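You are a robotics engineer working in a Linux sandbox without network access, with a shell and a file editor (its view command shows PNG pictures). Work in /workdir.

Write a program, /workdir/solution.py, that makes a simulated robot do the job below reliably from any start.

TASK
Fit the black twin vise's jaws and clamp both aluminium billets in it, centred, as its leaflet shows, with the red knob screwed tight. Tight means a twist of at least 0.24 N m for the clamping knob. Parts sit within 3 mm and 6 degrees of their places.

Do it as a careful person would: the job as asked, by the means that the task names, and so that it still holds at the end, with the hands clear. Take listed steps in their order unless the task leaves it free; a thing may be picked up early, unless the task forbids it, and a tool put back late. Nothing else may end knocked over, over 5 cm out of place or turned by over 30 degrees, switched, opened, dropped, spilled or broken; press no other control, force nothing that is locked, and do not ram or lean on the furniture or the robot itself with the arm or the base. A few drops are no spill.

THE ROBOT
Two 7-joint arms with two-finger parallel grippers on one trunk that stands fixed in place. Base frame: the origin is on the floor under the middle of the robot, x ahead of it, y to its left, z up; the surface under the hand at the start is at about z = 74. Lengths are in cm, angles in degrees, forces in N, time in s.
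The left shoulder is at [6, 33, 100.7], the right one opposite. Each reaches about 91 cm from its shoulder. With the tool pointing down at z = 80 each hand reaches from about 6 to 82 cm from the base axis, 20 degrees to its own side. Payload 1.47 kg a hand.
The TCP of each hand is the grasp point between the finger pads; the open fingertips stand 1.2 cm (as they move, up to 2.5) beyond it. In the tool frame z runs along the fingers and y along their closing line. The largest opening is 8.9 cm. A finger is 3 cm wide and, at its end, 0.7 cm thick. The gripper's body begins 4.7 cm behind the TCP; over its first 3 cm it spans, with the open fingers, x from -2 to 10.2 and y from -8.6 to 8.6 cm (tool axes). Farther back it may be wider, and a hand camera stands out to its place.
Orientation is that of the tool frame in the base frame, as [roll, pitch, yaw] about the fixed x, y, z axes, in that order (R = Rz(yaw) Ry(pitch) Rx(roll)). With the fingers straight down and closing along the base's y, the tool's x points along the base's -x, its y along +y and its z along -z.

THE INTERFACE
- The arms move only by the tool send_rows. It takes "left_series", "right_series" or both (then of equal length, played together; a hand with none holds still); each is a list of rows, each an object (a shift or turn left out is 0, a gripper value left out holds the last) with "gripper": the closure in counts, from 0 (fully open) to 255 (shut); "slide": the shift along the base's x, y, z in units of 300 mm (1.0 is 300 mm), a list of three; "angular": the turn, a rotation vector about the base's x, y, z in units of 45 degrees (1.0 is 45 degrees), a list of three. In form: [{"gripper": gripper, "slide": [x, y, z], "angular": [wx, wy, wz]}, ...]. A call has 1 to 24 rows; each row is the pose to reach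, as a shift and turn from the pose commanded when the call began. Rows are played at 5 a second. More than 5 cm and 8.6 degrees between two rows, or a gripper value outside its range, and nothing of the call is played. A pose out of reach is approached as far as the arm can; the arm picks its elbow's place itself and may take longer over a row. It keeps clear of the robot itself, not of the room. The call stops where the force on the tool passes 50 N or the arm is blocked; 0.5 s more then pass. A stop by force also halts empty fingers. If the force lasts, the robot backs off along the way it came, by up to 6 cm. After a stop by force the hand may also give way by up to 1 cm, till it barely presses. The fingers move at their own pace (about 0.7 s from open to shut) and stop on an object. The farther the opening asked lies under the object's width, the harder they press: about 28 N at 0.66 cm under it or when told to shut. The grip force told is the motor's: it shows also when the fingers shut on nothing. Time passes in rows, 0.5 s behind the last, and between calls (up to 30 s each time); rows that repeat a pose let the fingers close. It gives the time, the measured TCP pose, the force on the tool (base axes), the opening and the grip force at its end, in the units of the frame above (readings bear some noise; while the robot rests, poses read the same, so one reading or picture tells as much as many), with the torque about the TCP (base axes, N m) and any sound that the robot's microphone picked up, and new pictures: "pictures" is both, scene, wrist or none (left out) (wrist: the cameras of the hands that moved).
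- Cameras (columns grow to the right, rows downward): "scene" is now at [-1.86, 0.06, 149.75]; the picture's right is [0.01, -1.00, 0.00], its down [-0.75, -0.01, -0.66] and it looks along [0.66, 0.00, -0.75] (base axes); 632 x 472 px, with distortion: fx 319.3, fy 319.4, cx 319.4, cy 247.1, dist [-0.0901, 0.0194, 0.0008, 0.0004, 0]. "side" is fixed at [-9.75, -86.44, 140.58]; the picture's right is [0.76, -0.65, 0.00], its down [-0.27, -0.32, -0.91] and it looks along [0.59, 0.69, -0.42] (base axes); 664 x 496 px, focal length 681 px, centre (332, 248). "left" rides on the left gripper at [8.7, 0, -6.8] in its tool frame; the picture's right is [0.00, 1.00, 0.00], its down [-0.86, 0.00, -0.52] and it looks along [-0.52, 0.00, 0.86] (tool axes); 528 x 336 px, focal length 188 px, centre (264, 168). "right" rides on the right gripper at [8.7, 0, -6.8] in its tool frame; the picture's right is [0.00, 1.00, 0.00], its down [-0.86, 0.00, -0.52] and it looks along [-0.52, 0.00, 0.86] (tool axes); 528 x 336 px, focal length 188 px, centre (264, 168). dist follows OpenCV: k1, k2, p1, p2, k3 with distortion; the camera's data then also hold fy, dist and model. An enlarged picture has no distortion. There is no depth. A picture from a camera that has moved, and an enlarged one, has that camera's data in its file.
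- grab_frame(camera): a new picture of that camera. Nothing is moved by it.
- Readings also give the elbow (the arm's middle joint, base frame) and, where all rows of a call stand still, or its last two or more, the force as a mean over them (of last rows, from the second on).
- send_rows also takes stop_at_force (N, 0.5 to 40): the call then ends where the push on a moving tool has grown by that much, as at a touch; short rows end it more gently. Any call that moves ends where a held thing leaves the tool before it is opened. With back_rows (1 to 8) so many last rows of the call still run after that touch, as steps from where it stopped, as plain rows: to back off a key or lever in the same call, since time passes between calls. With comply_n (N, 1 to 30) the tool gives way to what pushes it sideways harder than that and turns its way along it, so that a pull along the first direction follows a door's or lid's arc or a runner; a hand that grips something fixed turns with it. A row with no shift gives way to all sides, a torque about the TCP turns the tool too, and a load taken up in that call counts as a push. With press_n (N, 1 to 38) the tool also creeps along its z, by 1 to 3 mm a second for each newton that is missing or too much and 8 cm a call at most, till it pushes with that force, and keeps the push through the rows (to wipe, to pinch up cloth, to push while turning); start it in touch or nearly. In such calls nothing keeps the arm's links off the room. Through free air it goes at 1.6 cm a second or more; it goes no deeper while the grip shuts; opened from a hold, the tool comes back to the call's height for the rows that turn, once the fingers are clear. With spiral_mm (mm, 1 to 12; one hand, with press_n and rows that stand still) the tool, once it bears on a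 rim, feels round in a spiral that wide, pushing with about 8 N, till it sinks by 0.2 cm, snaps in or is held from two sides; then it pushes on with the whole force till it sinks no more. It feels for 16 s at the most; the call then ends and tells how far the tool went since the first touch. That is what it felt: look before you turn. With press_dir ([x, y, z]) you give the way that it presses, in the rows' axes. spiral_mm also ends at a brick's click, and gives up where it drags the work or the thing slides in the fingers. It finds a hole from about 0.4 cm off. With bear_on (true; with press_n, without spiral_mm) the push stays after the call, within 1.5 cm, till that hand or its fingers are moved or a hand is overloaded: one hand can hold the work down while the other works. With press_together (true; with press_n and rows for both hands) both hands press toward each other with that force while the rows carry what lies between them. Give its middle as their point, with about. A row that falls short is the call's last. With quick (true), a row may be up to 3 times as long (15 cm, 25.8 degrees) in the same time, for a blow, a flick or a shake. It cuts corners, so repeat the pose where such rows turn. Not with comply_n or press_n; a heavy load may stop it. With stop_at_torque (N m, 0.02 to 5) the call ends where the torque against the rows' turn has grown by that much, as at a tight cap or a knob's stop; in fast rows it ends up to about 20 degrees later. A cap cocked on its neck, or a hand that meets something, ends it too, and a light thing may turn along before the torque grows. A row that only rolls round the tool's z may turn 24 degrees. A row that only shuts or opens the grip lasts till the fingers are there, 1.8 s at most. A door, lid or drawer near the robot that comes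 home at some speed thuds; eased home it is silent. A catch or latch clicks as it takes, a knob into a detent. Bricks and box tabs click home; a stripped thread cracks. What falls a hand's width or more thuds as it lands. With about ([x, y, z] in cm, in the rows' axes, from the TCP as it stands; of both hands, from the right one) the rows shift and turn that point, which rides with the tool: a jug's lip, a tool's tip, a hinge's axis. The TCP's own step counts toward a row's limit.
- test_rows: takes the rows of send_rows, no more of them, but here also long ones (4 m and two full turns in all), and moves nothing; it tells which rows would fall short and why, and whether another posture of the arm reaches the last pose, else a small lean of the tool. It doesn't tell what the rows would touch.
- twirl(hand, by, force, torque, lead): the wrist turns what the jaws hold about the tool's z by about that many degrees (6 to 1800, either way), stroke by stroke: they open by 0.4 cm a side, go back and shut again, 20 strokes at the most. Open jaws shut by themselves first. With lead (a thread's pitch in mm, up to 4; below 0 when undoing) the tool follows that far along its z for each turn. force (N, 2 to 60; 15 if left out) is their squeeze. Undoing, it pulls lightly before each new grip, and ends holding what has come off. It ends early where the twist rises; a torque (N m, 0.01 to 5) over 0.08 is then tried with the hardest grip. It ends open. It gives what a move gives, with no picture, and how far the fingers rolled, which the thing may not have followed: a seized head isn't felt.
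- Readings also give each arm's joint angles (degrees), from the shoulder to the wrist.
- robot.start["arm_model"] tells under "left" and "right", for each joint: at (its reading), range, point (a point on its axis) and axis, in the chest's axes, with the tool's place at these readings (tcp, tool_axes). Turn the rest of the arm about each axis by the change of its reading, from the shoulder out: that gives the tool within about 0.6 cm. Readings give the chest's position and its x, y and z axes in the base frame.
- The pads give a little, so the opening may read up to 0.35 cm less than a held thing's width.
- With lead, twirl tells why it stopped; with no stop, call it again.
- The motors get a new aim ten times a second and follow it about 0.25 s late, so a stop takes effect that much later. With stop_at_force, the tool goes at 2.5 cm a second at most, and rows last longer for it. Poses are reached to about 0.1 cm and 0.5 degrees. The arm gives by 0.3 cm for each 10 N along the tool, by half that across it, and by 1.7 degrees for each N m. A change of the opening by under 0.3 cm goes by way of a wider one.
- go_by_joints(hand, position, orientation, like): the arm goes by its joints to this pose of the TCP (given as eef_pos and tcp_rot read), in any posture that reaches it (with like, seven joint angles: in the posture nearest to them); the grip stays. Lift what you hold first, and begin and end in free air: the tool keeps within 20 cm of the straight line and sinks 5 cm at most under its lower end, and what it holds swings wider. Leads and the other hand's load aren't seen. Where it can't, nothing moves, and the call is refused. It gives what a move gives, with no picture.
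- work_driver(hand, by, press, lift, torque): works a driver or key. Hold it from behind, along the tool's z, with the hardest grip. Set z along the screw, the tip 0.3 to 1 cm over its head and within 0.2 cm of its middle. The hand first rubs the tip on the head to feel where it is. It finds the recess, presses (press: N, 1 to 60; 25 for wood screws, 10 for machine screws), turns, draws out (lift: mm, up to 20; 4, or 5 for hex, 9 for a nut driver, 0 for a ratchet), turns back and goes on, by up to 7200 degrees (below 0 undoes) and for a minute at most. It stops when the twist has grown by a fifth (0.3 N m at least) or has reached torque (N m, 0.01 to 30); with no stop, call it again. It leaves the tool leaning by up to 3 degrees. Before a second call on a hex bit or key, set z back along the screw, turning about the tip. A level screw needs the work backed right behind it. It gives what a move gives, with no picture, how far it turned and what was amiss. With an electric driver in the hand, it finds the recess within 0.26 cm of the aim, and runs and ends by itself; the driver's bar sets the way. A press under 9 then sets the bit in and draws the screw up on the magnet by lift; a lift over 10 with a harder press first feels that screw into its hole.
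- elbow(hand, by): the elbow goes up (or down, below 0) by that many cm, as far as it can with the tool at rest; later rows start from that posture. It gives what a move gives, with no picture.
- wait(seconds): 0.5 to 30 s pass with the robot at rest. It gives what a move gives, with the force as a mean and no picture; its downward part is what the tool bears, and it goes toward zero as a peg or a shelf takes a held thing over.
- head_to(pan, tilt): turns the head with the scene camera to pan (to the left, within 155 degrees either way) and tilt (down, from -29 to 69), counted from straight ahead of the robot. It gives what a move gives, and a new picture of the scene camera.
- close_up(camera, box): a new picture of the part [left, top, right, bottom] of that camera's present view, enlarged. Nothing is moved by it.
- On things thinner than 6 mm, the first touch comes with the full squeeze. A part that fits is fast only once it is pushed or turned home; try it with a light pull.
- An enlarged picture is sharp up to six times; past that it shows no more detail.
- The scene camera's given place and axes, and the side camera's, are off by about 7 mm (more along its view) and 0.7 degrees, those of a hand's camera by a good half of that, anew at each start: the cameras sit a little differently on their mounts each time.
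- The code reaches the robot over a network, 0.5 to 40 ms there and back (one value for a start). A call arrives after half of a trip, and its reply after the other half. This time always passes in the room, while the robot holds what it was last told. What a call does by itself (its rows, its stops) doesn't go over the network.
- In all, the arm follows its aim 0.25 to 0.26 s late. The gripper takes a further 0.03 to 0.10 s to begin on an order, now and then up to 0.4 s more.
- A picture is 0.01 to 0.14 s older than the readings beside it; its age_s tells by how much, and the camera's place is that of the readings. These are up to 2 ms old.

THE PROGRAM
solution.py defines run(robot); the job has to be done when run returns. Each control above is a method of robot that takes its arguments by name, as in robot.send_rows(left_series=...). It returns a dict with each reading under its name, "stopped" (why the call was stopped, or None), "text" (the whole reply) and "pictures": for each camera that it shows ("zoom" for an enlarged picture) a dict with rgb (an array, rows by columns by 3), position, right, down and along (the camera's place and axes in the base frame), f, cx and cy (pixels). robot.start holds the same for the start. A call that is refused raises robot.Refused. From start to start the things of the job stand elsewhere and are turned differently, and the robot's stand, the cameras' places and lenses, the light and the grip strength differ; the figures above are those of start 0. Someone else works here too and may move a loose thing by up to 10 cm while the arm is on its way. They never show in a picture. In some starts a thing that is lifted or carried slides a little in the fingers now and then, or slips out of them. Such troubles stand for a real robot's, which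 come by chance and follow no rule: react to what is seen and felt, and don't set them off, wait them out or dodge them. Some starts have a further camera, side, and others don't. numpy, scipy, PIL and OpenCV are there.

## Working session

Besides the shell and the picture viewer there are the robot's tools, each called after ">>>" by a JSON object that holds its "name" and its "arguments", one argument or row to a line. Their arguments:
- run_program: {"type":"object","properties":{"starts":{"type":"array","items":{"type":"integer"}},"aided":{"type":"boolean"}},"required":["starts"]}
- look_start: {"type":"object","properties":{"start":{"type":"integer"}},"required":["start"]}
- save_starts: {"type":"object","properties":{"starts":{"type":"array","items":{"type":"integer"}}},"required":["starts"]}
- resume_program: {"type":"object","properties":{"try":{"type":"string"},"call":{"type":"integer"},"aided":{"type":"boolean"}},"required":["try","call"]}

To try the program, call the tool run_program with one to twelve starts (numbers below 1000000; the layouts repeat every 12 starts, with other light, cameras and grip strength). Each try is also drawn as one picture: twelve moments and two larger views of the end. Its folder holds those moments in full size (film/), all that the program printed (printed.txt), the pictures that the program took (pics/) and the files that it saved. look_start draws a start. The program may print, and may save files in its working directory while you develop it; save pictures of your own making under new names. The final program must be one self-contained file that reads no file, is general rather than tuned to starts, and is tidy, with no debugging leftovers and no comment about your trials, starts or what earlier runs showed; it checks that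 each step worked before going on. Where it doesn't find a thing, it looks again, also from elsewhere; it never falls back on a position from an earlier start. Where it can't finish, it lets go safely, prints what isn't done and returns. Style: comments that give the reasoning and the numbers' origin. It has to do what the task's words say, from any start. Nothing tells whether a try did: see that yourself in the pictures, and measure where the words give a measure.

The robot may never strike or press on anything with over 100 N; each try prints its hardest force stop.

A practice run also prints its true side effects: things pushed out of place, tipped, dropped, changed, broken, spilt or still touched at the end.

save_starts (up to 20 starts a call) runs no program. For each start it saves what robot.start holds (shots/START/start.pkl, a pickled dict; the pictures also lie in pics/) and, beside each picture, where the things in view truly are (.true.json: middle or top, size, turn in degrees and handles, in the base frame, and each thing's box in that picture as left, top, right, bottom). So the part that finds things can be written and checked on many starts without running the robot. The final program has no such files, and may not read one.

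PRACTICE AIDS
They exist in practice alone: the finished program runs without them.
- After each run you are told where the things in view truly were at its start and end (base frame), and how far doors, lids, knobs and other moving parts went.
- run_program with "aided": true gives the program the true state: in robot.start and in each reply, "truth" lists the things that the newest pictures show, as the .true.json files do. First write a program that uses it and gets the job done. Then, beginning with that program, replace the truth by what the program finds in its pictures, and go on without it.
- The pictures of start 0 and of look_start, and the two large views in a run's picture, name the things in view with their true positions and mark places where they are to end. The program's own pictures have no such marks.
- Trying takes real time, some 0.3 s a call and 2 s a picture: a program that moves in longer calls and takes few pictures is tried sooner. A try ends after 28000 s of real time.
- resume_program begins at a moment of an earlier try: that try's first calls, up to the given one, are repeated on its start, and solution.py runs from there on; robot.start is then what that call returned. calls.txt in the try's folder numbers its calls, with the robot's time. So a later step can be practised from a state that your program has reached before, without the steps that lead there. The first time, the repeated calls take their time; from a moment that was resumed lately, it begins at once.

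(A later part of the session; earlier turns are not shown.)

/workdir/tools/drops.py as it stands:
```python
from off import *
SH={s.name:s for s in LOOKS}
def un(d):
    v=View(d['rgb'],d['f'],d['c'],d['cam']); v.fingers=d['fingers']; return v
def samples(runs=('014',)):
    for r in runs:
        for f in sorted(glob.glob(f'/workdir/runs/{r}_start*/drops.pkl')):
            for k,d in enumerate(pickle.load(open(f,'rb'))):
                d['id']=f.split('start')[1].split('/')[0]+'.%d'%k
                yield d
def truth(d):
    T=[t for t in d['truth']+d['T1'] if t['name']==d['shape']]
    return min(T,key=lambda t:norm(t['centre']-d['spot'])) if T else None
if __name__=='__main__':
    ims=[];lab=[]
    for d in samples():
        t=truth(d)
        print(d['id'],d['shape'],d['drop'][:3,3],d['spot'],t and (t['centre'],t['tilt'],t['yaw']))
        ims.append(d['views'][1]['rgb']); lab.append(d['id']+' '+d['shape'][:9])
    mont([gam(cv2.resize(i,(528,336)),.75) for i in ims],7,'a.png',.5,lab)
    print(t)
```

```bash
cd /workdir; cat src/70_robot.py src/75_dev.py src/80_bench.py
```

```text
# ---------------------------------------------------------------------------
# The robot
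# ---------------------------------------------------------------------------

def given_pose(picture):
    axes = np.c_[picture["right"], picture["down"], picture["along"]]
    return frame(picture["position"], Rotation.from_matrix(axes).as_matrix())


class Rig:
    """The robot's controls, its newest readings and its cameras."""

    def __init__(self, robot):
        self.robot, self.readings = robot, dict(robot.start)
        self.calibration = Calibration({"scene": np.eye(4), "left": CAMERA_MOUNT, "right": CAMERA_MOUNT})

    def call(self, control, **arguments):
        reply = getattr(self.robot, control)(**arguments)
        self.readings.update(reply)
        return reply

    def tool(self, side):
        axes = Rotation.from_euler("xyz", self.readings[side + "_tcp_rot"], degrees=True).as_matrix()
        return frame(self.readings[side + "_eef_pos"], axes)

    def gap(self, side):
        return self.readings[side + "_finger_gap"]

    def view(self, camera, box=None):
        if box is None:
            picture = self.call("grab_frame", camera=camera)["pictures"][camera]
        else:
            picture = self.call("close_up", camera=camera, box=[int(edge) for edge in box])["pictures"]["zoom"]
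        if camera == "scene":
            carrier, fingers = given_pose(picture), []
        else:
            carrier = self.tool(camera)
            fingers = hand_shape(self.gap(camera)).lumps_at(carrier)[:-2]
        return View(picture["rgb"], picture["f"], (picture["cx"], picture["cy"]),
                    carrier @ self.calibration.mounts[camera], fingers)

    def close_up(self, camera, whole, points):
        """The points enlarged, by no more than the six times that stay sharp."""
        low, high = whole.box(points, 4)
        size = np.maximum(high - low, whole.size // 5)
        low = np.clip((low + high - size) // 2, 0, whole.size - size)
        return self.view(camera, np.r_[low, low + size])

    def panorama(self):
        """The work area from the head, put together from close-ups."""
        whole = self.view("scene")
        low, high = whole.box(block(WORK_X, WORK_Y, [TABLE_Z]), 0)
        size = whole.size * 2 // 11
        counts = np.ceil((high - low) / (size - 4)).astype(int)
        corners = grid(*map(np.linspace, low, high - size, counts)).reshape(-1, 2)
        tiles = [self.view("scene", np.r_[corner, corner + size]) for corner in corners]
        focal = tiles[0].focal
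        centre = np.max([tile.centre * focal / tile.focal for tile in tiles], 0)
        extent = np.max([centre + (tile.size - tile.centre) * focal / tile.focal for tile in tiles], 0)
        rgb = np.zeros((int(extent[1]), int(extent[0]), 3), np.uint8)
        for tile in tiles:
            scale = focal / tile.focal
            cv2.warpAffine(tile.rgb, np.c_[np.eye(2) * scale, centre - scale * tile.centre],
                           rgb.shape[1::-1], rgb, borderMode=cv2.BORDER_TRANSPARENT)
        return View(rgb, focal, centre + 0.5, tiles[0].pose)


def pointing_down(place, yaw, lean=0.0, toward=0.0):
    """A tool pose with the camera toward yaw and the fingers leaning toward a bearing."""
    return frame(place, turn(turn(UP * toward) @ (0, -lean, 0)) @ turn(UP * yaw) @ np.diag([1, -1, -1]))


class Hand:
    """One arm. aim is the pose last commanded, from which rows count."""

    POSTURE = (-20, -22.5, -12, 125, -5, 77, 4.5)  # joint angles when parked, elbow up

    def __init__(self, rig, side):
        self.rig, self.side, self.aim = rig, side, rig.tool(side)
        chest = frame(rig.readings["chest position"], np.transpose(rig.readings["chest axes"]))
        self.shoulder = apply(chest, rig.readings["arm_model"][side]["point"][0])
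        self.outward = np.sign(self.shoulder[1] - chest[1, 3])
        # Beside the trunk, high over the table's edge and out of the head's sight.
        self.home = pointing_down(self.shoulder + (30, 21 * self.outward, 4.3), 35 * self.outward)
        self.load, self.held = None, None  # the shape in the fingers, and its pose in the tool frame
        self.gap_asked = FULL_GAP

    @property
    def pose(self):
        return self.rig.tool(self.side)

    @property
    def gap(self):
        return self.rig.gap(self.side)

    @property
    def holding(self):
        return self.load is not None and self.gap > self.gap_asked + SQUEEZE / 2

    @property
    def parked(self):
        return norm(offset(self.aim, self.home)) < 1.5

    def look(self, points, margin):
        """A close-up of the points and of what lies within margin of them."""
        return self.rig.close_up(self.side, self.rig.view(self.side), widened(points, margin))

    def send(self, rows, **options):
        reply = self.rig.call("send_rows", **{self.side + "_series": rows}, **options)
        return reply["stopped"] or ("out of reach" if "out of reach" in reply["text"] else None)

    def grip(self, gap):
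        self.gap_asked = gap
        self.send([{"gripper": round(255 * float(np.clip(1 - gap / FULL_GAP, 0, 1)))}])
        # After stops the aim is only an estimate. The arm rests now, within 0.1 cm of the true command.
        if norm((self.pose - self.aim)[:3, 3]) > 0.15:
            self.aim = self.pose

    def play(self, poses, **options):
        """Goes through the poses; returns why it stopped, or None."""
        for first in range(0, len(poses), 20):  # 20 rows turn less than half a turn
            batch = poses[first:first + 20]
            steps = [offset(self.aim, pose) for pose in batch]
            stopped = self.send([{"slide": (step[:3] / 30).tolist(), "angular": (step[3:] / 45).tolist()}
                                 for step in steps], **options)
            if stopped:
                # The command then lies on the rows' line, as far along as the tool got.
                line = [nudged(start, offset(start, end) * share)
                        for start, end in zip([self.aim] + batch, batch) for share in np.linspace(0, 1, 30)]
                self.aim = min(line, key=lambda pose: norm(offset(pose, self.pose) / np.repeat([1, 10], 3)))
                return stopped
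            self.aim = batch[-1]
        return None

    def path(self, start, goal, stride):
        """Poses along a straight line, turning the way that keeps the last joint off its limit."""
        def split(pose):
            lean, out = swing(-UP, pose[:3, 2]), bearing(pose[:3, 3] - self.shoulder)
            return np.r_[pose[:3, 3], lean, out + wrap(bearing(turn(-lean) @ pose[:3, 0]) - out)]

        first, last = split(start), split(goal)
        change = last - first
        count = int(max(norm(change[:3]) / stride, (norm(change[3:6]) + abs(change[6])) / 7.5)) + 1
        return [frame(row[:3], turn(row[3:6])) @ pointing_down((0, 0, 0), row[6])
                for row in np.linspace(first, last, count + 1)[1:]]

    def follow(self, poses):
        stopped = self.play(poses)
        if stopped:
            raise Setback(f"the {self.side} arm stopped: {stopped}")

    def go(self, goal, stride=3.5):
        self.follow([self.drawn_in(pose) for pose in self.path(self.aim, goal, stride)])

    def rise(self, height):
        self.go(raised(self.aim, height), 1.5)

    def feel(self, goal, force, stride=0.4):
        """Goes slowly toward the goal; tells whether a touch of this force ended the move."""
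        return self.play(self.path(self.aim, goal, stride), stop_at_force=force) is not None

    def feel_round(self):
        """Presses down lightly and circles, 3 mm wide at most, till the load drops into its guide."""
        self.send([{}] * 3, press_n=10, spiral_mm=3, press_dir=[0, 0, -1])
        self.aim = self.pose

    def release(self):
        self.grip(self.gap + SLACK)
        self.load = None
        self.rise(5)

    def drawn_in(self, pose):
        """The pose, moved toward the shoulder if the arm would be too short for it."""
        out = (pose[:3, 3] - self.shoulder) * [1, 1, 0]
        short = max(arm_stretch(pose, self.shoulder)[0] - ARM_REACH - 0.5, 0)
        return frame(-1.1 * short * out / norm(out)) @ pose

    def travel(self, goal, relief, above=3.0):
        """Goes straight to the goal, but as much higher as it takes to pass over everything."""
        skin = hand_shape(self.gap).skin(1.2)
        if self.load:
            skin, above = np.r_[skin, apply(self.held, self.load.skin(1.2))], 1.2
        poses = [self.aim] + self.path(self.aim, goal, 1.5 if self.load else 3.0)
        for _ in range(2):  # raising a pose costs reach, and drawing it in may call for raising it
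            poses = [self.drawn_in(pose) for pose in poses]
            heights = np.array([pose[2, 3] for pose in poses])
            needs = heights + relief.lack(np.array([apply(pose, skin) for pose in poses]), 1.5) + above
            # The arm lags by a row and cuts corners: be up a row early, and make one hump of all.
            needs = np.maximum(ndimage.maximum_filter1d(needs, 3), heights)
            needs = np.minimum(np.maximum.accumulate(needs), np.maximum.accumulate(needs[::-1])[::-1])
            poses = [raised(pose, lift) for pose, lift in zip(poses, needs - heights)]
        if norm(offset(self.aim, poses[0])) > 0.1:
            self.go(poses[0], 1.5)
        self.follow([pose for start, end in zip(poses, poses[1:]) for pose in self.path(start, end, 3.5)])
        if norm(offset(self.aim, goal)) > 0.01:
            self.go(goal, 1.5)

    def park(self, relief=None):
        if self.parked:
            return
        if relief:
            self.travel(self.home, relief)
        else:
            self.go(self.home)
        # The elbow wanders over many moves, and the reach with it.
        if np.abs(np.subtract(self.rig.readings[self.side + "_joint angles"], self.POSTURE)).max() > 25:
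            self.rig.call("go_by_joints", hand=self.side, position=self.home[:3, 3].tolist(),
                          orientation=[180, 0, float(bearing(self.home[:, 0]))], like=list(self.POSTURE))
import pickle, time
np.set_printoptions(suppress=True, precision=2, linewidth=200)
TRACE, OVER, KEEP, CALLS = [], [], [], [0, 0.0]
def trace(*a):
    TRACE.append('%d %.0fs ' % tuple(CALLS) + ' '.join('%.2f' % x if isinstance(x, (float, np.floating)) else str(x) for x in a))
def overlay(v, fit, cover, hand=None):
    im = (255 * (v.rgb / 255.) ** .75).astype(np.uint8)
    P, runs, n = edges_in_sight(v, fit.shape, fit.pose, cover)
    for a, r in zip(v.pixels(apply(fit.pose, P)), runs):
        cv2.line(im, tuple(((a - r * .2) * 16).astype(int)), tuple(((a + r * .2) * 16).astype(int)), (0, 255, 0), 1, cv2.LINE_AA, 4)
    im = cv2.resize(im, (528, 336))
    cv2.putText(im, '#%d ' % len(OVER) + TRACE[-1][:24], (3, 16), 0, .6, (0, 255, 255), 1)
    OVER.append(im); KEEP.append(dict(rgb=v.rgb, f=v.focal, c=v.centre + .5, cam=v.pose, shape=fit.shape.name, pose=fit.pose, cover=cover, tag=TRACE[-1], args=fit.args, truth=getattr(fit, 'truth', None), tool=hand and hand.pose))
_fit = Fit.__init__
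def _fit2(self, views, shape, guess, play, reach, cover=(), axes=np.eye(3)):
    _fit(self, views, shape, guess, play, reach, cover, axes); self.args = (guess, play, reach, axes)
Fit.__init__ = _fit2
_call = Rig.call
def _call2(self, control, **k):
    r = _call(self, control, **k); CALLS[0] += 1; CALLS[1] = self.readings['t']
    if r.get('stopped') and 'as was asked' not in r['stopped']: trace('STOP', control, r['stopped'])
    for l in r['text'].splitlines():
        if any(w in l.lower() for w in ('sound', 'heard', 'click', 'thud', 'short', 'slid', 'slip', 'left the')): trace('TEXT', l[:200])
    return r
Rig.call = _call2
STATE = []
def dev_state(bench):
    STATE.append(dict(call=CALLS[0], vise=bench.vise, clutter=bench.clutter, beds=dict(bench.beds), mounts=dict(bench.rig.calibration.mounts), loose=[(p.shape.name, p.pose) for p in bench.loose], filled=[(s.shape.name, s.pose) for s in bench.filled]))
def dev_force(hand):
    return np.array(hand.rig.readings[hand.side + "_wrist_force"])
def dev_save():
    open('trace.txt', 'w').write('\n'.join(TRACE) + '\n')
    pickle.dump(dict(over=OVER, keep=KEEP, state=STATE, hunts=HUNTS), open('dev.pkl', 'wb'))
def dev_truth(job, fit):
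    c = apply(fit.pose, (fit.shape.corners.max(0) + fit.shape.corners.min(0)) / 2)
    T = [t for t in job.rig.readings.get('truth') or [] if t['name'] == fit.shape.name]
    if not T: return ''
    t = fit.truth = min(T, key=lambda t: norm(t['centre'] - c))
    return 'err %s tilt %s/%.0f' % (c - t['centre'], t['tilt'], slant(fit.pose[:3, 2]))
HUNTS = []
def dev_hunt(bench, views, fit, place):
    dev_state(bench)
    for v in views[1:3]: overlay(v, fit, bench.lumps())
    HUNTS.append(dict(shape=fit.shape.name, state=STATE[-1], spot=place, truth=bench.rig.readings.get('truth'), T1=[], pose=fit.pose, share=fit.share, views=[dict(rgb=v.rgb, f=v.focal, c=v.centre + .5, cam=v.pose, fingers=v.fingers) for v in views]))
DROPS = 0
def dev_start(job):
    if not DROPS: return
    rng = np.random.default_rng(int(abs(job.rig.robot.start['left_eef_pos'][0]) * 100))
    chosen = set(rng.permutation(8)[:DROPS].tolist())
    follow, travel, insert = Hand.follow, Hand.travel, Job.insert
    armed = [False]
    def insert2(self, hand, seat, pose):
        k = len(self.bench.filled); armed[0] = k in chosen; chosen.discard(k)
        insert(self, hand, seat, pose)
    def follow2(self, poses):
        if armed[0] and norm((poses[-1] - self.aim)[:2, 3]) > 3:
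            armed[0] = False
            k = int(rng.uniform(.25, 1) * len(poses)); j = max(k - 4, 0)
            if j: follow(self, poses[:j])
            batch = poses[j:k + 2]; g = round(255 * max(1 - (self.gap + 1) / FULL_GAP, 0))
            rows = [{"slide": (s[:3] / 30).tolist(), "angular": (s[3:] / 45).tolist()} for s in (offset(self.aim, p) for p in batch)]
            for r in rows[k - j:]: r['gripper'] = g
            self.send(rows); self.aim = batch[-1]
            trace('INJECT', self.load.name, (self.pose @ self.held)[:3, 3])
            self.grip(self.gap_asked)
            raise Setback('injected ' + self.load.name)
        follow(self, poses)
    Hand.follow, Job.insert = follow2, insert2
# ---------------------------------------------------------------------------
# Keeping track of what is where
# ---------------------------------------------------------------------------

class Part:
    """A loose part. It is astray if it lies where or how the head's search does not find it."""

    def __init__(self, shape, pose, astray=False):
        self.shape, self.pose, self.astray = shape, pose, astray

    @property
    def place(self):
        return apply(self.pose, self.shape.middle)


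class Bench:
    """What is known of the table, and the ways to look at it."""

    # Hand poses for calibrating: distance back from the vise, roll, lean, and the lean's bearing.
    # Rolls tell a camera's seat from the vise's place across the tool, leans along it.
    SIGHTINGS = ((3, 145, 10, 0), (0, 70, 32, 60), (8, 65, 0, 0), (2, 0, 20, 0),
                 (0, -70, 32, -60), (3, -110, 10, 0))

    def __init__(self, rig, hands):
        self.rig, self.hands = rig, hands
        self.beds = {}  # the bed's colour in each camera
        self.first_sight = self.hues = self.clutter = None
        self.loose, self.filled = [], []  # parts and seats
        self.mishaps = Counter()          # for each shape; a failed grasp counts 1, a drop 2
        self.snags = []

    @property
    def vise(self):
        return self.rig.calibration.vise

    @property
    def table(self):
        return self.vise[2, 3] - BED_HEIGHT

    def things(self, without=None):
        return ([(VISE, self.vise)]
                + [(seat.shape, self.vise @ seat.pose) for seat in self.filled if seat is not without]
                + [(part.shape, part.pose) for part in self.loose if part is not without])

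    def lumps(self, without=None):
        return [lump for shape, pose in self.things(without) for lump in shape.lumps_at(pose)]

    def relief(self, without=None, clutter=True):
        return Relief(self.table, self.clutter * clutter, self.things(without), self.snags)

    def open_seats(self, shape):
        return [seat for step in STEPS for seat in step if seat.shape is shape and seat not in self.filled]

    def parts(self, shape):
        return [part for part in self.loose if part.shape is shape]

    def known(self, part):
        return any(norm(part.place - other.place) < 2 for other in self.loose)

    def on_clutter(self, part):
        return self.clutter is not None and Relief(self.table, self.clutter, []).lack(part.place[None], 0) > 0

    def wanted(self):
        """The shapes that are still to be fitted, in the leaflet's order."""
        return [step[0].shape for step in STEPS if self.open_seats(step[0].shape)]

    def missing(self):
        return [shape for shape in self.wanted() if len(self.parts(shape)) < len(self.open_seats(shape))]

    # -- the first look -----------------------------------------------------

    def take_stock(self):
        """Finds the vise, calibrates the cameras on it and maps the clutter."""
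        calibration = self.rig.calibration
        for hand in self.hands:
            hand.grip(FULL_GAP)
            hand.park()
        for pan in (0, 12, -12):
            self.rig.call("head_to", pan=pan, tilt=47)
            panorama = self.rig.panorama()
            fit = find_vise(panorama)
            if fit:
                break
        else:
            raise GiveUp("the vise was not found")
        calibration.add("scene", panorama, fit)
        self.beds["scene"] = bed_colour(panorama, fit.pose)
        shots = [("scene", panorama, panorama.pose)]
        for hand in self.hands:
            shots += self.tour(hand)
        for camera, view, carrier in shots:
            view.pose = carrier @ calibration.mounts[camera]
        trace("vise", offset(level(68, -3, 80, 90), self.vise), calibration.misses)  # DEV
        self.find_loose(panorama)
        self.first_sight, self.hues = panorama, table_hues(panorama, self.beds["scene"], self.table)
        masks = [bare_table(view, self.beds[camera], self.hues) for camera, view, _ in shots]
        for mask in masks[1:]:
            mask[len(mask) * 5 // 6:] = 0  # the gripper's body mirrors the table
        self.clutter = carve_clutter([view for _, view, _ in shots], masks, self.table, self.things())

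    def tour(self, hand):
        """Takes a hand over its half of the table and round the vise; returns its pictures."""
        shots, beds = [], []
        for x, y in ((56, 38), (74, 24), (58, 22)):
            hand.go(hand.drawn_in(pointing_down((x, y * hand.outward, self.table + 26), 0, 25)))
            shots.append((hand.side, self.rig.view(hand.side), hand.pose))
        out = bearing(self.vise[:3, 3] - hand.shoulder)
        for back, roll, lean, toward in self.SIGHTINGS:
            place = self.vise[:3, 3] - back * turn(UP * out)[:, 0]
            hand.go(hand.drawn_in(pointing_down(place, out + roll, lean, out + toward) @ level(z=-13)))
            whole = self.rig.view(hand.side)
            shots.append((hand.side, whole, hand.pose))
            guess = search([whole], VISE, [raised(self.vise, z) for z in span(2.5, 0.5)],
                           block(span(3.6, 0.15), span(3.6, 0.15), [0]), 0.1)
            halves = [apply(guess, block(half, (-4.5, 4.5), (0, 1.5))) for half in ((-11.5, 0.5), (-0.5, 11.5))]
            views = [whole] + [self.rig.close_up(hand.side, whole, half) for half in halves]
            for reach in (0.4, 0.12):
                fit = Fit(views, VISE, guess, (1, 1, 1, 1.5, 1.5, 2), reach)
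                guess = fit.pose
            trace("sighting", fit.share)  # DEV
            if fit.share > 0.55:
                self.rig.calibration.add(hand.side, whole, fit)
                beds.append(bed_colour(whole, fit.pose))
        hand.go(frame((-8, 0, 8)) @ hand.aim)
        hand.park()
        if len(beds) < 3:
            raise GiveUp(f"the {hand.side} camera does not make out the vise")
        self.beds[hand.side] = np.r_[np.min(beds, 0)[0], np.median(beds, 0)[1:]]
        return shots

    # -- loose parts --------------------------------------------------------

    def find_loose(self, view):
        """Renews the list of loose parts from the head's view.

        Returns two lists of places that are worth a closer look: likely ones, and unlikely ones.
        """
        earlier = [part for part in self.loose if not part.astray]
        self.loose = [part for part in self.loose if part.astray]
        cover, likely, unlikely = self.lumps(), [], []
        for shape in self.missing():
            fits = find_parts(view, shape, self.beds["scene"], self.table, cover)
            for fit in sorted(fits, key=lambda fit: -fit.merit):
                if fit.merit > 0.2: trace("found", shape.name, fit.merit, fit.others, offset(np.eye(4), fit.pose)[[0, 1, 5]])  # DEV
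                same = [part for part in earlier if part.shape is shape
                        and (np.abs(mismatch(shape, part.pose, fit.pose)) < np.repeat([0.8, 7], 3)).all()]
                part = same[0] if same else Part(shape, fit.pose)
                if fit.merit < 0.25 or shape not in self.missing() or self.known(part):
                    continue
                if fit.merit < 0.48:  # parts have merits from 0.55 up, the other kit's things up to 0.42
                    unlikely.append(part.place)
                elif not same and (self.mishaps[shape] > 1 or self.on_clutter(part)):
                    likely.append(part.place)  # from here, one on its head or in print looks much the same
                else:
                    self.loose.append(part)
        return likely, [part.place for part in earlier if not self.known(part)] + unlikely[:2]

    def survey(self):
        """Looks where the loose parts are now: with the head, and with a hand for those that it misses."""
        for hand in self.hands:
            hand.park(self.relief())
        sight = self.rig.panorama()
        likely, unlikely = self.find_loose(sight)
        if self.missing():
            bare = bare_table(sight, self.beds["scene"], self.hues)
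            news = newcomers(self.first_sight, sight, bare, self.things()[1:], self.relief(clutter=False))
            # The head does not see behind the vise, and a black jaw hardly shows on it or against its ends.
            behind, low = 8.5 * np.sign(self.vise[0, 1]), 2 - BED_HEIGHT
            nooks = [(x, y, z) for y, z in ((behind, low), (0, 2)) for x in (-3, 3, -9, 9)]
            nooks += [(x, behind / 2, low) for x in (-14, 14)]
            self.hunt(likely + news + unlikely + list(apply(self.vise, nooks)))

    def hunt(self, leads):
        """Looks round these places till no part is missing."""
        visited = []
        while leads and self.missing():
            place = leads.pop(0)
            if all(norm(place - other) > 2 for other in visited):
                visited.append(place)
                leads = self.examine(place) + leads

    def examine(self, place):
        """Takes note of the missing parts that lie at this place; returns where to look next, if anywhere."""
        views, = self.look_round([place + block((-6, 6), (-6, 6), [0])])
        while self.missing():  # one may lie on another
            fits = [self.recognise(views, shape, place) for shape in self.missing()]
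            fit = max(fits, key=lambda fit: fit.share)
            part = Part(fit.shape, fit.pose, astray=True)
            trace("hunt", fit.shape.name, place, fit.share, part.place, dev_truth(self, fit)); dev_hunt(self, views, fit, place)  # DEV
            if fit.share > 0.5 and np.abs(part.place - place)[:2].max() > 2.8:
                return [part.place]  # it is at the rim of the search, and may really lie beyond
            if fit.share < 0.64 or self.known(part):  # a part shows 0.68 of its edges or more, chance 0.6
                break
            self.loose.append(part)
            # If it was missed at the first look, it was taken for clutter.
            near = norm(work_area(part.place[2], CLUTTER_STEP) - part.place, axis=-1) < 6
            if self.clutter[near].max(initial=0) < 7:
                self.clutter[near] = 0
        return []

    def recognise(self, views, shape, place):
        """Fits a part that lies anyhow near the place. One that has slid onto a pin is under the relief."""
        guided = [raised(self.vise @ seat.pose, height) for seat in self.open_seats(shape)
                  for height in np.linspace(0, seat.depth, 6)]
        guesses = [pose for pose in guided if norm((pose[:3, 3] - place)[:2]) < 5]
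        return best_fit(views, shape, guesses + lying_poses(views, shape, place, self.relief(clutter=False))[:40],
                        self.lumps())

    def look_round(self, targets):
        """For each target, a set of points: close-ups of it from four sides."""
        place, relief = np.concatenate(targets).mean(0), self.relief()
        hand, other = sorted(self.hands, key=lambda hand: norm(hand.shoulder - place))
        other.park(relief)
        hand.grip(FULL_GAP)
        out, skin = bearing(place - hand.shoulder), hand_shape(FULL_GAP).skin(1.2)
        views = []
        for roll in (130, 45, -45, -130):
            pose = hand.drawn_in(pointing_down(place, out + roll, 5, out) @ level(x=2, z=-11))
            # 6 cm clear a lost part, wherever it lies.
            hand.travel(raised(pose, max(relief.lack(apply(pose, skin), 1.5) + 6, 0)), relief, 6)
            whole = self.rig.view(hand.side)
            views.append([self.rig.close_up(hand.side, whole, widened(points, 1)) for points in targets])
        return list(zip(*views))

    def look_closely(self, hand, part):
        """Measures the part from just above; it may have been moved while the arm came."""
        view = hand.look(apply(part.pose, part.shape.corners), 1.0)
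        fit = stand_fit(view, part.shape, part.pose, 0.8, self.beds[hand.side], self.lumps(part))
        change = offset(part.pose, fit.pose)
        trace("close", fit.share, fit.others, change); overlay(view, fit, self.lumps(part))  # DEV
        if part.shape is KNOB and abs(part.pose[2, 2]) > 0.99:
            change[5] = 0  # it is round
        if fit.share < 0.38 or norm(change[:3]) > 0.8 or norm(change[3:]) > 6:  # a part shows half its edges
            raise Setback(f"the {part.shape.name} is not where it was seen")
        part.pose = nudged(part.pose, change)

    def distrust(self, part, tool):
        """After a grasp at this tool pose has failed: the part is sought afresh, and gripped otherwise."""
        self.loose.remove(part)
        self.snags.append(tool)
        self.mishaps[part.shape] += 1

    # -- fitted parts -------------------------------------------------------

    def sits(self, views, seat):
        """Whether the views show the part in its seat."""
        shape, pose, cover = seat.shape, self.vise @ seat.pose, self.lumps(seat)
        guess = search(views, shape, [pose], block(span(1, 0.05), span(1, 0.05), [0]), 0.05, cover)
        fit = Fit(views, shape, guess, (0.3, 0.3, 0.2, 2, 2, 3), 0.3, cover)
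        trace("placed", len(views), shape.name, fit.share, mismatch(shape, pose, fit.pose), dev_truth(self, fit)); overlay(views[0], fit, cover)  # DEV
        return fit.share > 0.45 and seat.has(mismatch(shape, pose, fit.pose))

    def inspect(self, seats):
        """Looks at fitted parts from all round. Those that are out of place count as lost."""
        targets = [apply(self.vise @ seat.pose, seat.shape.corners) for seat in seats]
        wrong = [seat for seat, views in zip(seats, self.look_round(targets)) if not self.sits(views, seat)]
        self.filled = [seat for seat in self.filled if seat not in wrong]
        self.hunt([apply(self.vise @ seat.pose, seat.shape.middle) for seat in wrong])

    def reopen(self, seat):
        """Has the part in this seat fitted once more."""
        self.filled.remove(seat)
        self.loose.append(Part(seat.shape, self.vise @ seat.pose, astray=True))

    def check_seat(self, hand, seat):
        """Makes sure that the part just let go is in its place. One view judges depth poorly."""
        self.filled.append(seat)
        if not self.sits([hand.look(apply(self.vise @ seat.pose, seat.shape.corners), 1.0)], seat):
            self.inspect([seat])
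```

```bash
cd /workdir; cat tools/mc.py; tail -30 runs/019_start485/trace.txt; cat tools/margins.py
```

```text
from drops import *
import time,sys,types
from multiprocessing import Pool
G={}; SHO=[np.array([6,33,100.7]),np.array([6,-33,100.7])]
def mk(st):
    job=Job.__new__(Job); job.shoulders=SHO
    rig=types.SimpleNamespace(calibration=types.SimpleNamespace(vise=st['vise']))
    b=job.bench=Bench(rig,[]); b.clutter=st['clutter']
    b.filled=[s for step in STEPS for s in step if any(n==s.shape.name and np.allclose(p,s.pose,atol=.2) for n,p in st['filled'])]
    b.loose=[Part(SH[n],p) for n,p in st['loose']]
    class L(dict):
        def __missing__(s,k): s[k]=Grasps(k); return s[k]
    job.grasps=G.setdefault(0,L())
    return job
def clear(b,part):
    r=b.relief(part); return r.room(apply(part.pose,part.shape.skin(.4)),b.table).min()
def case(i):
    rng=np.random.default_rng(i); s,st=ST[rng.integers(len(ST))]; job=mk(st); b=job.bench; shape=b.wanted()[0]
    P=b.parts(shape); part=P[rng.integers(len(P))]; p0=part.pose
    while 1:
        part.pose=nudged(frame(turn(UP*rng.uniform(0,360))[:,0]*rng.uniform(4,10))@p0,np.r_[0,0,0,0,0,rng.uniform(-10,10)])
        c=clear(b,part)
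        if c>.6: break
    return s,job,part,c
def go(i):
    s,job,part,c=case(i); g=job.grasps[part.shape]
    cost=(Stop(g,part.pose,6,job.bench.relief(part),SHO).costs+g.costs).min()
    return i,s,part.shape.name,part.place[:2].round(1),round(bearing(part.pose[:,0])),round(float(c),1),round(float(cost),1)
import os
if not os.path.exists('st16.pkl'):
    pickle.dump([(s,st) for s in range(240,252) for st in pickle.load(open(f'/workdir/runs/016_start{s}/dev.pkl','rb'))['state'][:3 if s==247 else 99]],open('st16.pkl','wb'))
ST=[x for x in pickle.load(open('st16.pkl','rb')) if len(x[1]['loose'])+len(x[1]['filled'])==8]
if __name__=='__main__':
    for (s,a),(t,b) in zip(ST,ST[1:]):
        if 0:
            for n,p in b['loose']:
                ds=[offset(q,p) for m,q in a['loose'] if m==n]
                if ds and min(norm(x[:3]) for x in ds)>1:
                    job=mk(b); part=[x for x in job.bench.loose if x.pose is p][0]
                    print('moved',s,n,min(ds,key=lambda x:norm(x[:3]))[[0,1,5]],p[:2,3],clear(job.bench,part))
    t0=time.time()
    with Pool(2) as p: R=p.map(go,range(int(sys.argv[1])),4)
    pickle.dump(R,open('mc.pkl','wb'))
    print(time.time()-t0,np.percentile([min(r[-1],99) for r in R],[50,75,90,95]))
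    for r in R:
        if r[-1]>16: print(r)
267 269s plan aluminium billet 3.40 1 7.00 20.05 [ 79.28 -17.95  73.93] [68.01 -8.12 81.34] 0.00
271 277s close 0.83 [54] [-0.16  0.03 -0.02  0.01 -0.12  0.01]
273 282s gripped 7.02 [-0.5  0.4  0.1] [-0.01 -0.01 -0.03  0.01  0.17  0.08]
275 282s grasp 0.79 [-0. -0. -0.] 
280 288s held 0.82 [ 0.02 -0.02  0.08] 7.02 
282 291s down 0 True [ 0.06  0.04 -0.    0.02  0.18  0.14] [-0.1 -0.4 -2.5]
286 294s placed 1 aluminium billet 0.88 [ 0.    0.02 -0.03 -0.03  0.62  0.34] 
300 301s found brass wedge 0.79 [56] [74.54 24.99 92.22]
300 301s found clamping knob 0.65 [35] [ 72.94 -28.59  74.  ]
300 301s plan brass wedge 10.26 0 5.00 10.01 [74.55 24.99 73.93] [68.   -2.99 80.44] 0.00
305 311s close 0.80 [45] [ 0.02  0.02 -0.    0.07  0.   -0.06]
307 316s gripped 4.97 [ 0.  -0.9  1. ] [-0.06  0.07 -0.01 -0.19  0.09 -0.  ]
309 316s grasp 0.66 [-0.1   0.    0.02] 
315 324s held 0.70 [ 0.02 -0.04 -0.18] 4.97 
317 327s down 0 True [-0.04  0.1   3.79  0.49  0.11 -0.08] [ 0.5  0.5 -1.6]
318 333s STOP send_rows stopped in row 3 (left hand): it sank and bears again, or is held from two sides; the commanded pose is now the measured one
318 333s spiral [ 0.16  0.01 -0.31  0.58  0.01 -0.16] [ 0.8  0.7 -2.2]
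322 335s placed 1 brass wedge 0.90 [-0.03 -0.04 -0.22  0.21 -0.25 -0.07] 
337 343s found clamping knob 0.65 [35] [ 72.94 -28.59  78.  ]
337 343s plan clamping knob 4.73 1 3.50 0.01 [ 72.93 -28.58  73.94] [68.   -2.99 83.44] 0.00
341 350s close 0.62 [29] [-0.17  0.08  0.01 -0.06  0.02 12.01]
343 354s gripped 3.53 [-0.6 -0.9  1.7] [0. 0. 0. 0. 0. 0.]
345 354s grasp 0.53 [-0.12 -0.   -0.  ] 
350 360s held 0.61 [0.02 0.   0.32] 3.53 
352 363s down 0 True [ 0.02  0.17  0.14  0.07 -0.02 -0.08] [-1.5  0.1  0. ]
353 381s STOP twirl the grip shut on nothing
353 381s twirl 60.00 the grip shut on nothing [67.94 -3.13 88.36] 0.00
353 381s SETBACK the knob has not come tight []
385 409s hunt clamping knob [82.75 -4.5  75.94] 0.73 [83.73 -4.55 75.84] 
385 409s plan clamping knob inf 0 3.50 176.03 [83.85 -4.54 77.68] [68.   -2.99 83.44] 0.00
import re,glob,sys,numpy as np,collections
np.set_printoptions(suppress=True,precision=2,linewidth=200)
N=r'-?\d+\.?\d*'; D=collections.defaultdict(list)
for r in sys.argv[1:]:
  for f in sorted(glob.glob(f'/workdir/runs/{r}_*/trace.txt')):
    s=f.split('start')[1].split('/')[0]; cur=''; L=open(f).read().splitlines()
    for i,l in enumerate(L):
        w=l.split(' ',2)[2]; v=[float(x) for x in re.findall(N,w.split('err')[0])]; k=w.split()[0]
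        nm=re.search('fixed|sliding|billet|wedge|knob',w); nm=nm and nm.group()
        nxt=L[i+1] if i+1<len(L) else ''
        if k=='plan': cur=nm
        if k=='vise': D['vise'].append(v[:6])
        if k=='sighting': D['sight'].append(v[0])
        if k=='close':
            if 'SETBACK' in nxt and s!='370': print(s,cur,w)
            elif 'SETBACK' not in nxt: D['close '+cur].append([v[0],np.linalg.norm(v[-6:-3]),abs(v[-1]),v[1]/v[2] if len(v)==9 else 0])
        if k=='placed': D['placed%d '%v[0]+nm].append(v[1:8])
        if k=='held': D['held '+cur].append(v[:5])
        if k=='grasp': D['grasp '+cur].append(v[:4])
        if k=='found' and v[0]>.3: D['found '+nm].append(v[0])
        if k=='hunt': D['hunt'].append(v[3])
        if k=='down': D['down '+cur].append(v[:4])
        if k=='spiral': D['spiral '+cur].append(v[:3])
for k in sorted(D):
    a=np.array(D[k])
    if k.startswith('found'): print(k,'false<=',a[a<.46].max(initial=0),'true>=',np.sort(a[a>=.46])[[0,5,20]])
    elif k=='hunt': print(k,np.sort(a))
    else: print(k,len(a),a.min(0),a.max(0))
```

```bash
cd /workdir; for f in runs/01[4-9]_*/trace.txt; do echo -n "$(basename $(dirname $f)) "; awk '/plan clamping/{p=1} p&&/ (down|spiral|twirl) /{ $1="";$2=""; printf "%s |", substr($0,1,60)}' $f | sed 's/the twist has grown[a-z ]*//; s/  */ /g'; echo; done | cut -c1-260
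```

```text
014_start120 
014_start122 
014_start123 
014_start125 
014_start127 
014_start129 
015_start120  down 0 True [ 0.03 -0.07 0.01 -0.01 0.11 0.08] [-0.9 0.5 0 | twirl 950.00 None [68. -3. 88.19] 5.32 | twirl 900.00 None [68.02 -2.98 87.89] 5.25 | STOP twirl the twist at the wrist rose to the torque asked | twirl 312.00 the twist at the wrist ro
015_start121 
015_start122  down 0 True [ 0.02 0.04 0.14 0.08 0.22 -0.22] [0.6 0.2 0.8 | twirl 1040.00 None [68.03 -2.99 88.01] 5.45 | twirl 900.00 None [67.98 -3.03 87.81] 5.21 | STOP twirl the twist at the wrist rose to the torque asked | twirl 234.00 the twist at the wri
015_start123  down 0 False [ 0.02 -0.07 0. -0.04 -0.18 0.23] [0.9 1.7 2. | twirl 980.00 None [67.89 -3.02 88.51] 5.36 | twirl 900.00 None [68. -3.01 88.3 ] 5.36 | STOP twirl the twist at the wrist rose to the torque asked | twirl 286.00 the twist at the wrist 
015_start124 
015_start125  down 0 True [ 0.04 0.01 0.12 0.05 -0.31 -0.17] [-2.3 -0.5 | twirl 980.00 None [68.02 -2.98 88.27] 5.37 | twirl 900.00 None [68.02 -3. 87.99] 5.25 | STOP twirl the twist at the wrist rose to the torque asked | twirl 300.00 the twist at the wrist r
016_start240  down 0 True [ 0.03 -0.07 0.01 0.19 0.34 0.02] [ 0.5 1.3 -1 | twirl 980.00 None [68.03 -2.97 88.06] 5.68 | twirl 900.00 None [67.99 -3.03 87.84] 5.68 | STOP twirl the twist at the wrist rose to the torque asked | twirl 318.00 the twist at the wris
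016_start241  down 0 True [-0.01 -0.11 0.03 -0.04 0.12 -0.06] [-0.6 0.1 | twirl 980.00 None [67.98 -2.99 88.32] 5.24 | twirl 900.00 None [68.07 -2.91 88.07] 5.36 | STOP twirl the twist at the wrist rose to the torque asked | twirl 300.00 the twist at the wrist
016_start242  down 0 True [ 0.04 -0.13 0. -0.2 -0.15 0.3 ] [-0.3 1. 1. ] | twirl 950.00 None [67.99 -3.02 88.11] 5.26 | twirl 900.00 None [67.97 -2.97 87.91] 5.26 | STOP twirl the twist at the wrist rose to the torque asked | twirl 311.00 the twist at the wris
016_start243  down 0 True [ 0.04 -0.09 -0.02 -0.06 -0.03 0.34] [ 0.8 -0. | twirl 960.00 None [68. -3. 88.38] 5.60 | twirl 900.00 None [67.99 -3. 88.17] 5.65 | STOP twirl the twist at the wrist rose to the torque asked | twirl 325.00 the twist at the wrist rose
016_start244  down 0 True [ 0. -0.05 0.02 -0.01 0.02 -0. ] [-0.2 -0.1 0. | twirl 970.00 None [67.92 -2.99 88.26] 5.67 | twirl 910.00 None [67.99 -3. 87.9 ] 5.67 | STOP twirl the twist at the wrist rose to the torque asked | twirl 326.00 the twist at the wrist 
016_start245  down 0 True [ 0.04 -0.12 0.06 0.31 -0. -0.48] [-0.3 -0.1 1 | twirl 1140.00 None [67.99 -2.99 88.19] 5.67 | twirl 900.00 None [68.05 -3. 87.89] 5.67 | STOP twirl the twist at the wrist rose to the torque asked | twirl 148.00 the twist at the wrist
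016_start246  down 0 True [ 0.01 -0.09 0.03 -0.03 0.09 -0.04] [1.3 0.1 0 | twirl 940.00 None [68. -2.94 88.23] 5.66 | twirl 910.00 None [68. -3.01 87.92] 5.52 | STOP twirl the twist at the wrist rose to the torque asked | twirl 325.00 the twist at the wrist ro
016_start247 
016_start248  down 0 True [ 0. -0.06 0. -0.03 -0.09 0.08] [ 0. -0.3 0.3] | twirl 1000.00 None [68.02 -2.98 88.24] 5.57 | twirl 890.00 None [68.03 -3. 87.87] 5.70 | STOP twirl the twist at the wrist rose to the torque asked | twirl 299.00 the twist at the wrist
016_start249  down 0 True [ 0.01 -0.05 0.05 -0.08 -0.08 -0.16] [-0.5 0.4 | twirl 950.00 None [68.01 -3.02 88.13] 5.33 | twirl 900.00 None [67.96 -2.99 87.9 ] 5.23 | STOP twirl the twist at the wrist rose to the torque asked | twirl 326.00 the twist at the wris
016_start250  down 0 True [ 0.01 -0.12 0.03 0.09 -0. -0.02] [ 0.2 -0.2 - | twirl 950.00 None [67.96 -3.03 88.09] 5.52 | twirl 900.00 None [67.98 -3.03 87.89] 5.23 | STOP twirl the twist at the wrist rose to the torque asked | twirl 312.00 the twist at the wris
016_start251  down 0 True [ 0.02 -0.09 0.02 -0.04 0.09 0.12] [ 1.8 2.2 - | twirl 980.00 None [68.02 -3.01 88.29] 5.26 | twirl 900.00 None [67.9 -3. 88.08] 5.26 | STOP twirl the twist at the wrist rose to the torque asked | twirl 299.00 the twist at the wrist r
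018_start247  down 0 True [ 0. -0.06 0.02 0.3 -0.18 -0.42] [-0.5 1.2 0.1 | twirl 970.00 None [67.99 -3.02 88.35] 5.63 | twirl 910.00 None [68.09 -2.93 88.09] 5.58 | STOP twirl the twist at the wrist rose to the torque asked | twirl 285.00 the twist at the wris
018_start360  down 0 True [-0.04 0.15 0.17 0.1 0.45 -0.11] [ 0.3 -0.5 0. | spiral [ 0.05 -0.1 0. 0.19 -0.45 -0.01] [-0.4 -0.1 1. ] | twirl 970.00 None [68. -3.01 88.18] 5.69 | twirl 910.00 None [67.97 -2.98 87.88] 5.69 | STOP twirl the twist at the wrist rose 
018_start361  down 0 True [ 0.02 -0.06 0.02 -0.08 -0.01 0.08] [0.5 0.4 0 | twirl 940.00 None [67.98 -3.03 88.25] 5.64 | twirl 910.00 None [68.02 -3.01 88.09] 5.57 | STOP twirl the twist at the wrist rose to the torque asked | twirl 317.00 the twist at the wris
018_start362  down 0 True [-0.03 -0.05 0.01 -0.05 -0.1 -0.48] [-0.3 -2.3 | twirl 970.00 None [68.01 -2.97 88.25] 5.31 | twirl 910.00 None [68.01 -2.97 87.93] 5.25 | STOP twirl the twist at the wrist rose to the torque asked | twirl 286.00 the twist at the wris
018_start363  down 0 True [-0. -0.09 -0.02 -0.13 -0.11 0.25] [1.3 0.9 0. | twirl 950.00 None [67.99 -3.01 88.36] 5.27 | twirl 900.00 None [67.99 -2.96 88.17] 5.27 | STOP twirl the twist at the wrist rose to the torque asked | twirl 326.00 the twist at the wris
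018_start364  down 0 True [ 0.02 -0.11 0.02 -0.21 0.1 -0.35] [ 1.2 0.8 - | twirl 970.00 None [68. -3. 88.13] 5.63 | twirl 910.00 None [67.98 -2.98 87.93] 5.63 | STOP twirl the twist at the wrist rose to the torque asked | twirl 293.00 the twist at the wrist ro
018_start365  down 0 True [-0.17 0.01 0.16 -0.3 0.12 0.46] [-0.6 -0.1 -0 | spiral [ 0.03 -0.13 -0.06 0.2 -0.38 0.36] [-1. -1.6 0.7] | twirl 940.00 None [68.01 -3. 88.26] 5.71 | twirl 910.00 None [67.93 -3.06 87.91] 5.71 | STOP twirl the twist at the wrist rose
018_start366  down 0 True [-0. 0.04 0.09 -0.01 -0.1 -0.08] [-0.7 0. 0.2] | twirl 1140.00 None [68. -3.01 88.25] 5.57 | twirl 900.00 None [67.93 -3. 87.96] 5.51 | STOP twirl the twist at the wrist rose to the torque asked | twirl 234.00 the twist at the wrist r
018_start368  down 0 True [-0.04 0.05 0.12 -0.11 -0.12 0.18] [ 0.3 0.4 - | twirl 950.00 None [68. -2.99 88.29] 5.63 | twirl 900.00 None [68.04 -2.97 88.01] 5.75 | STOP twirl the twist at the wrist rose to the torque asked | twirl 402.00 the twist at the wrist 
018_start369  down 0 True [ 0. -0.07 0.02 0.05 0.11 0.22] [-3.2 -1. 1.1] | twirl 980.00 None [67.99 -3.05 88.32] 5.25 | twirl 900.00 None [67.99 -3.02 88.06] 5.37 | STOP twirl the twist at the wrist rose to the torque asked | twirl 300.00 the twist at the wris
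018_start370 
018_start371  down 0 True [-0. 0.17 0.17 0.16 -0.01 0.1 ] [-0.6 0.1 0.4] | spiral [-0.02 -0.08 -0.07 -0.03 0.59 0. ] [0.4 1.3 0.4] | twirl 950.00 None [67.99 -3.01 87.94] 5.26 | twirl 900.00 None [68.16 -2.94 87.74] 5.26 | STOP twirl the twist at the wrist ros
019_start370  down 0 True [ 0. -0.09 0.02 -0.01 -0.1 0.18] [-0.4 -0.7 0. | twirl 990.00 None [68.02 -2.98 88.24] 5.53 | twirl 900.00 None [67.99 -2.98 88. ] 5.23 | STOP twirl the twist at the wrist rose to the torque asked | twirl 300.00 the twist at the wrist
019_start480  down 0 False [-0.01 -0.07 -0.01 -0.2 0.2 -0.18] [1.7 0.8 3 | twirl 950.00 None [68.01 -2.98 88.22] 5.57 | twirl 910.00 None [67.96 -2.97 87.99] 5.46 | STOP twirl the twist at the wrist rose to the torque asked | twirl 287.00 the twist at the wris
019_start481  down 0 True [ 0.01 -0.05 0.03 0.06 0.1 -0.17] [-0.8 0.7 0. | twirl 960.00 None [68.02 -2.98 88.15] 5.61 | twirl 900.00 None [68. -2.9 87.94] 5.52 | STOP twirl the twist at the wrist rose to the torque asked | twirl 326.00 the twist at the wrist r
019_start482  down 0 True [ 0.02 -0.05 0.02 0.07 -0.07 -0.23] [-1.5 -0.9 | twirl 970.00 None [68.01 -2.98 88.19] 5.29 | twirl 910.00 None [67.93 -3.02 88.02] 5.24 | STOP twirl the twist at the wrist rose to the torque asked | twirl 300.00 the twist at the wris
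019_start483  down 0 True [ 0.03 -0.09 -0.01 -0.32 -0.09 0.11] [-0.3 0.2 | twirl 980.00 None [67.99 -3.01 88.05] 5.25 | twirl 900.00 None [68.03 -2.98 87.81] 5.25 | STOP twirl the twist at the wrist rose to the torque asked | twirl 286.00 the twist at the wris
019_start484  down 0 True [ 0. -0.06 0.08 -0.11 0.02 -0.16] [ 0.8 0.6 -1 | twirl 940.00 None [67.99 -3.03 88.1 ] 5.68 | twirl 910.00 None [68.04 -2.98 87.92] 5.68 | STOP twirl the twist at the wrist rose to the torque asked | twirl 311.00 the twist at the wris
019_start485  down 0 True [ 0.02 0.17 0.14 0.07 -0.02 -0.08] [-1.5 0.1 0 | STOP twirl the grip shut on nothing | twirl 60.00 the grip shut on nothing [67.94 -3.13 88.36] 0 |
019_start486  down 0 True [ 0.03 -0.05 0.05 0.08 -0.12 -0.27] [-0.7 0. - | twirl 940.00 None [68.02 -3.02 88.23] 5.60 | twirl 910.00 None [68.01 -2.98 87.96] 5.60 | STOP twirl the twist at the wrist rose to the torque asked | twirl 325.00 the twist at the wris
019_start487  down 0 True [-0.02 -0.1 -0.01 0.1 -0.08 0.1 ] [ 0. -0.4 -0 | twirl 1140.00 None [68.01 -2.96 88.14] 5.65 | twirl 900.00 None [67.99 -3.03 87.78] 5.61 | STOP twirl the twist at the wrist rose to the torque asked | twirl 141.00 the twist at the wri
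019_start488  down 0 True [ 0.01 -0.07 0.04 0.15 -0.3 0.22] [-2.9 0.1 -0 | twirl 980.00 None [67.97 -3. 88.13] 5.71 | twirl 900.00 None [67.96 -3.02 87.82] 5.71 | STOP twirl the twist at the wrist rose to the torque asked | twirl 325.00 the twist at the wrist 
019_start489  down 0 True [-0.12 0.09 0.15 0.1 0.01 -0.19] [-0.8 -0.5 0. | twirl 1140.00 None [67.94 -3.03 88.19] 5.65 | twirl 900.00 None [68.08 -3.04 87.95] 5.65 | STOP twirl the twist at the wrist rose to the torque asked | twirl 184.00 the twist at the wri
019_start491  down 0 True [-0. -0.14 -0.02 -0.23 0.09 0.07] [ 1.6 3.2 -0 | twirl 980.00 None [68.02 -2.99 88.32] 5.34 | twirl 900.00 None [67.95 -3.05 88.07] 5.26 | STOP twirl the twist at the wrist rose to the torque asked | twirl 300.00 the twist at the wris
```

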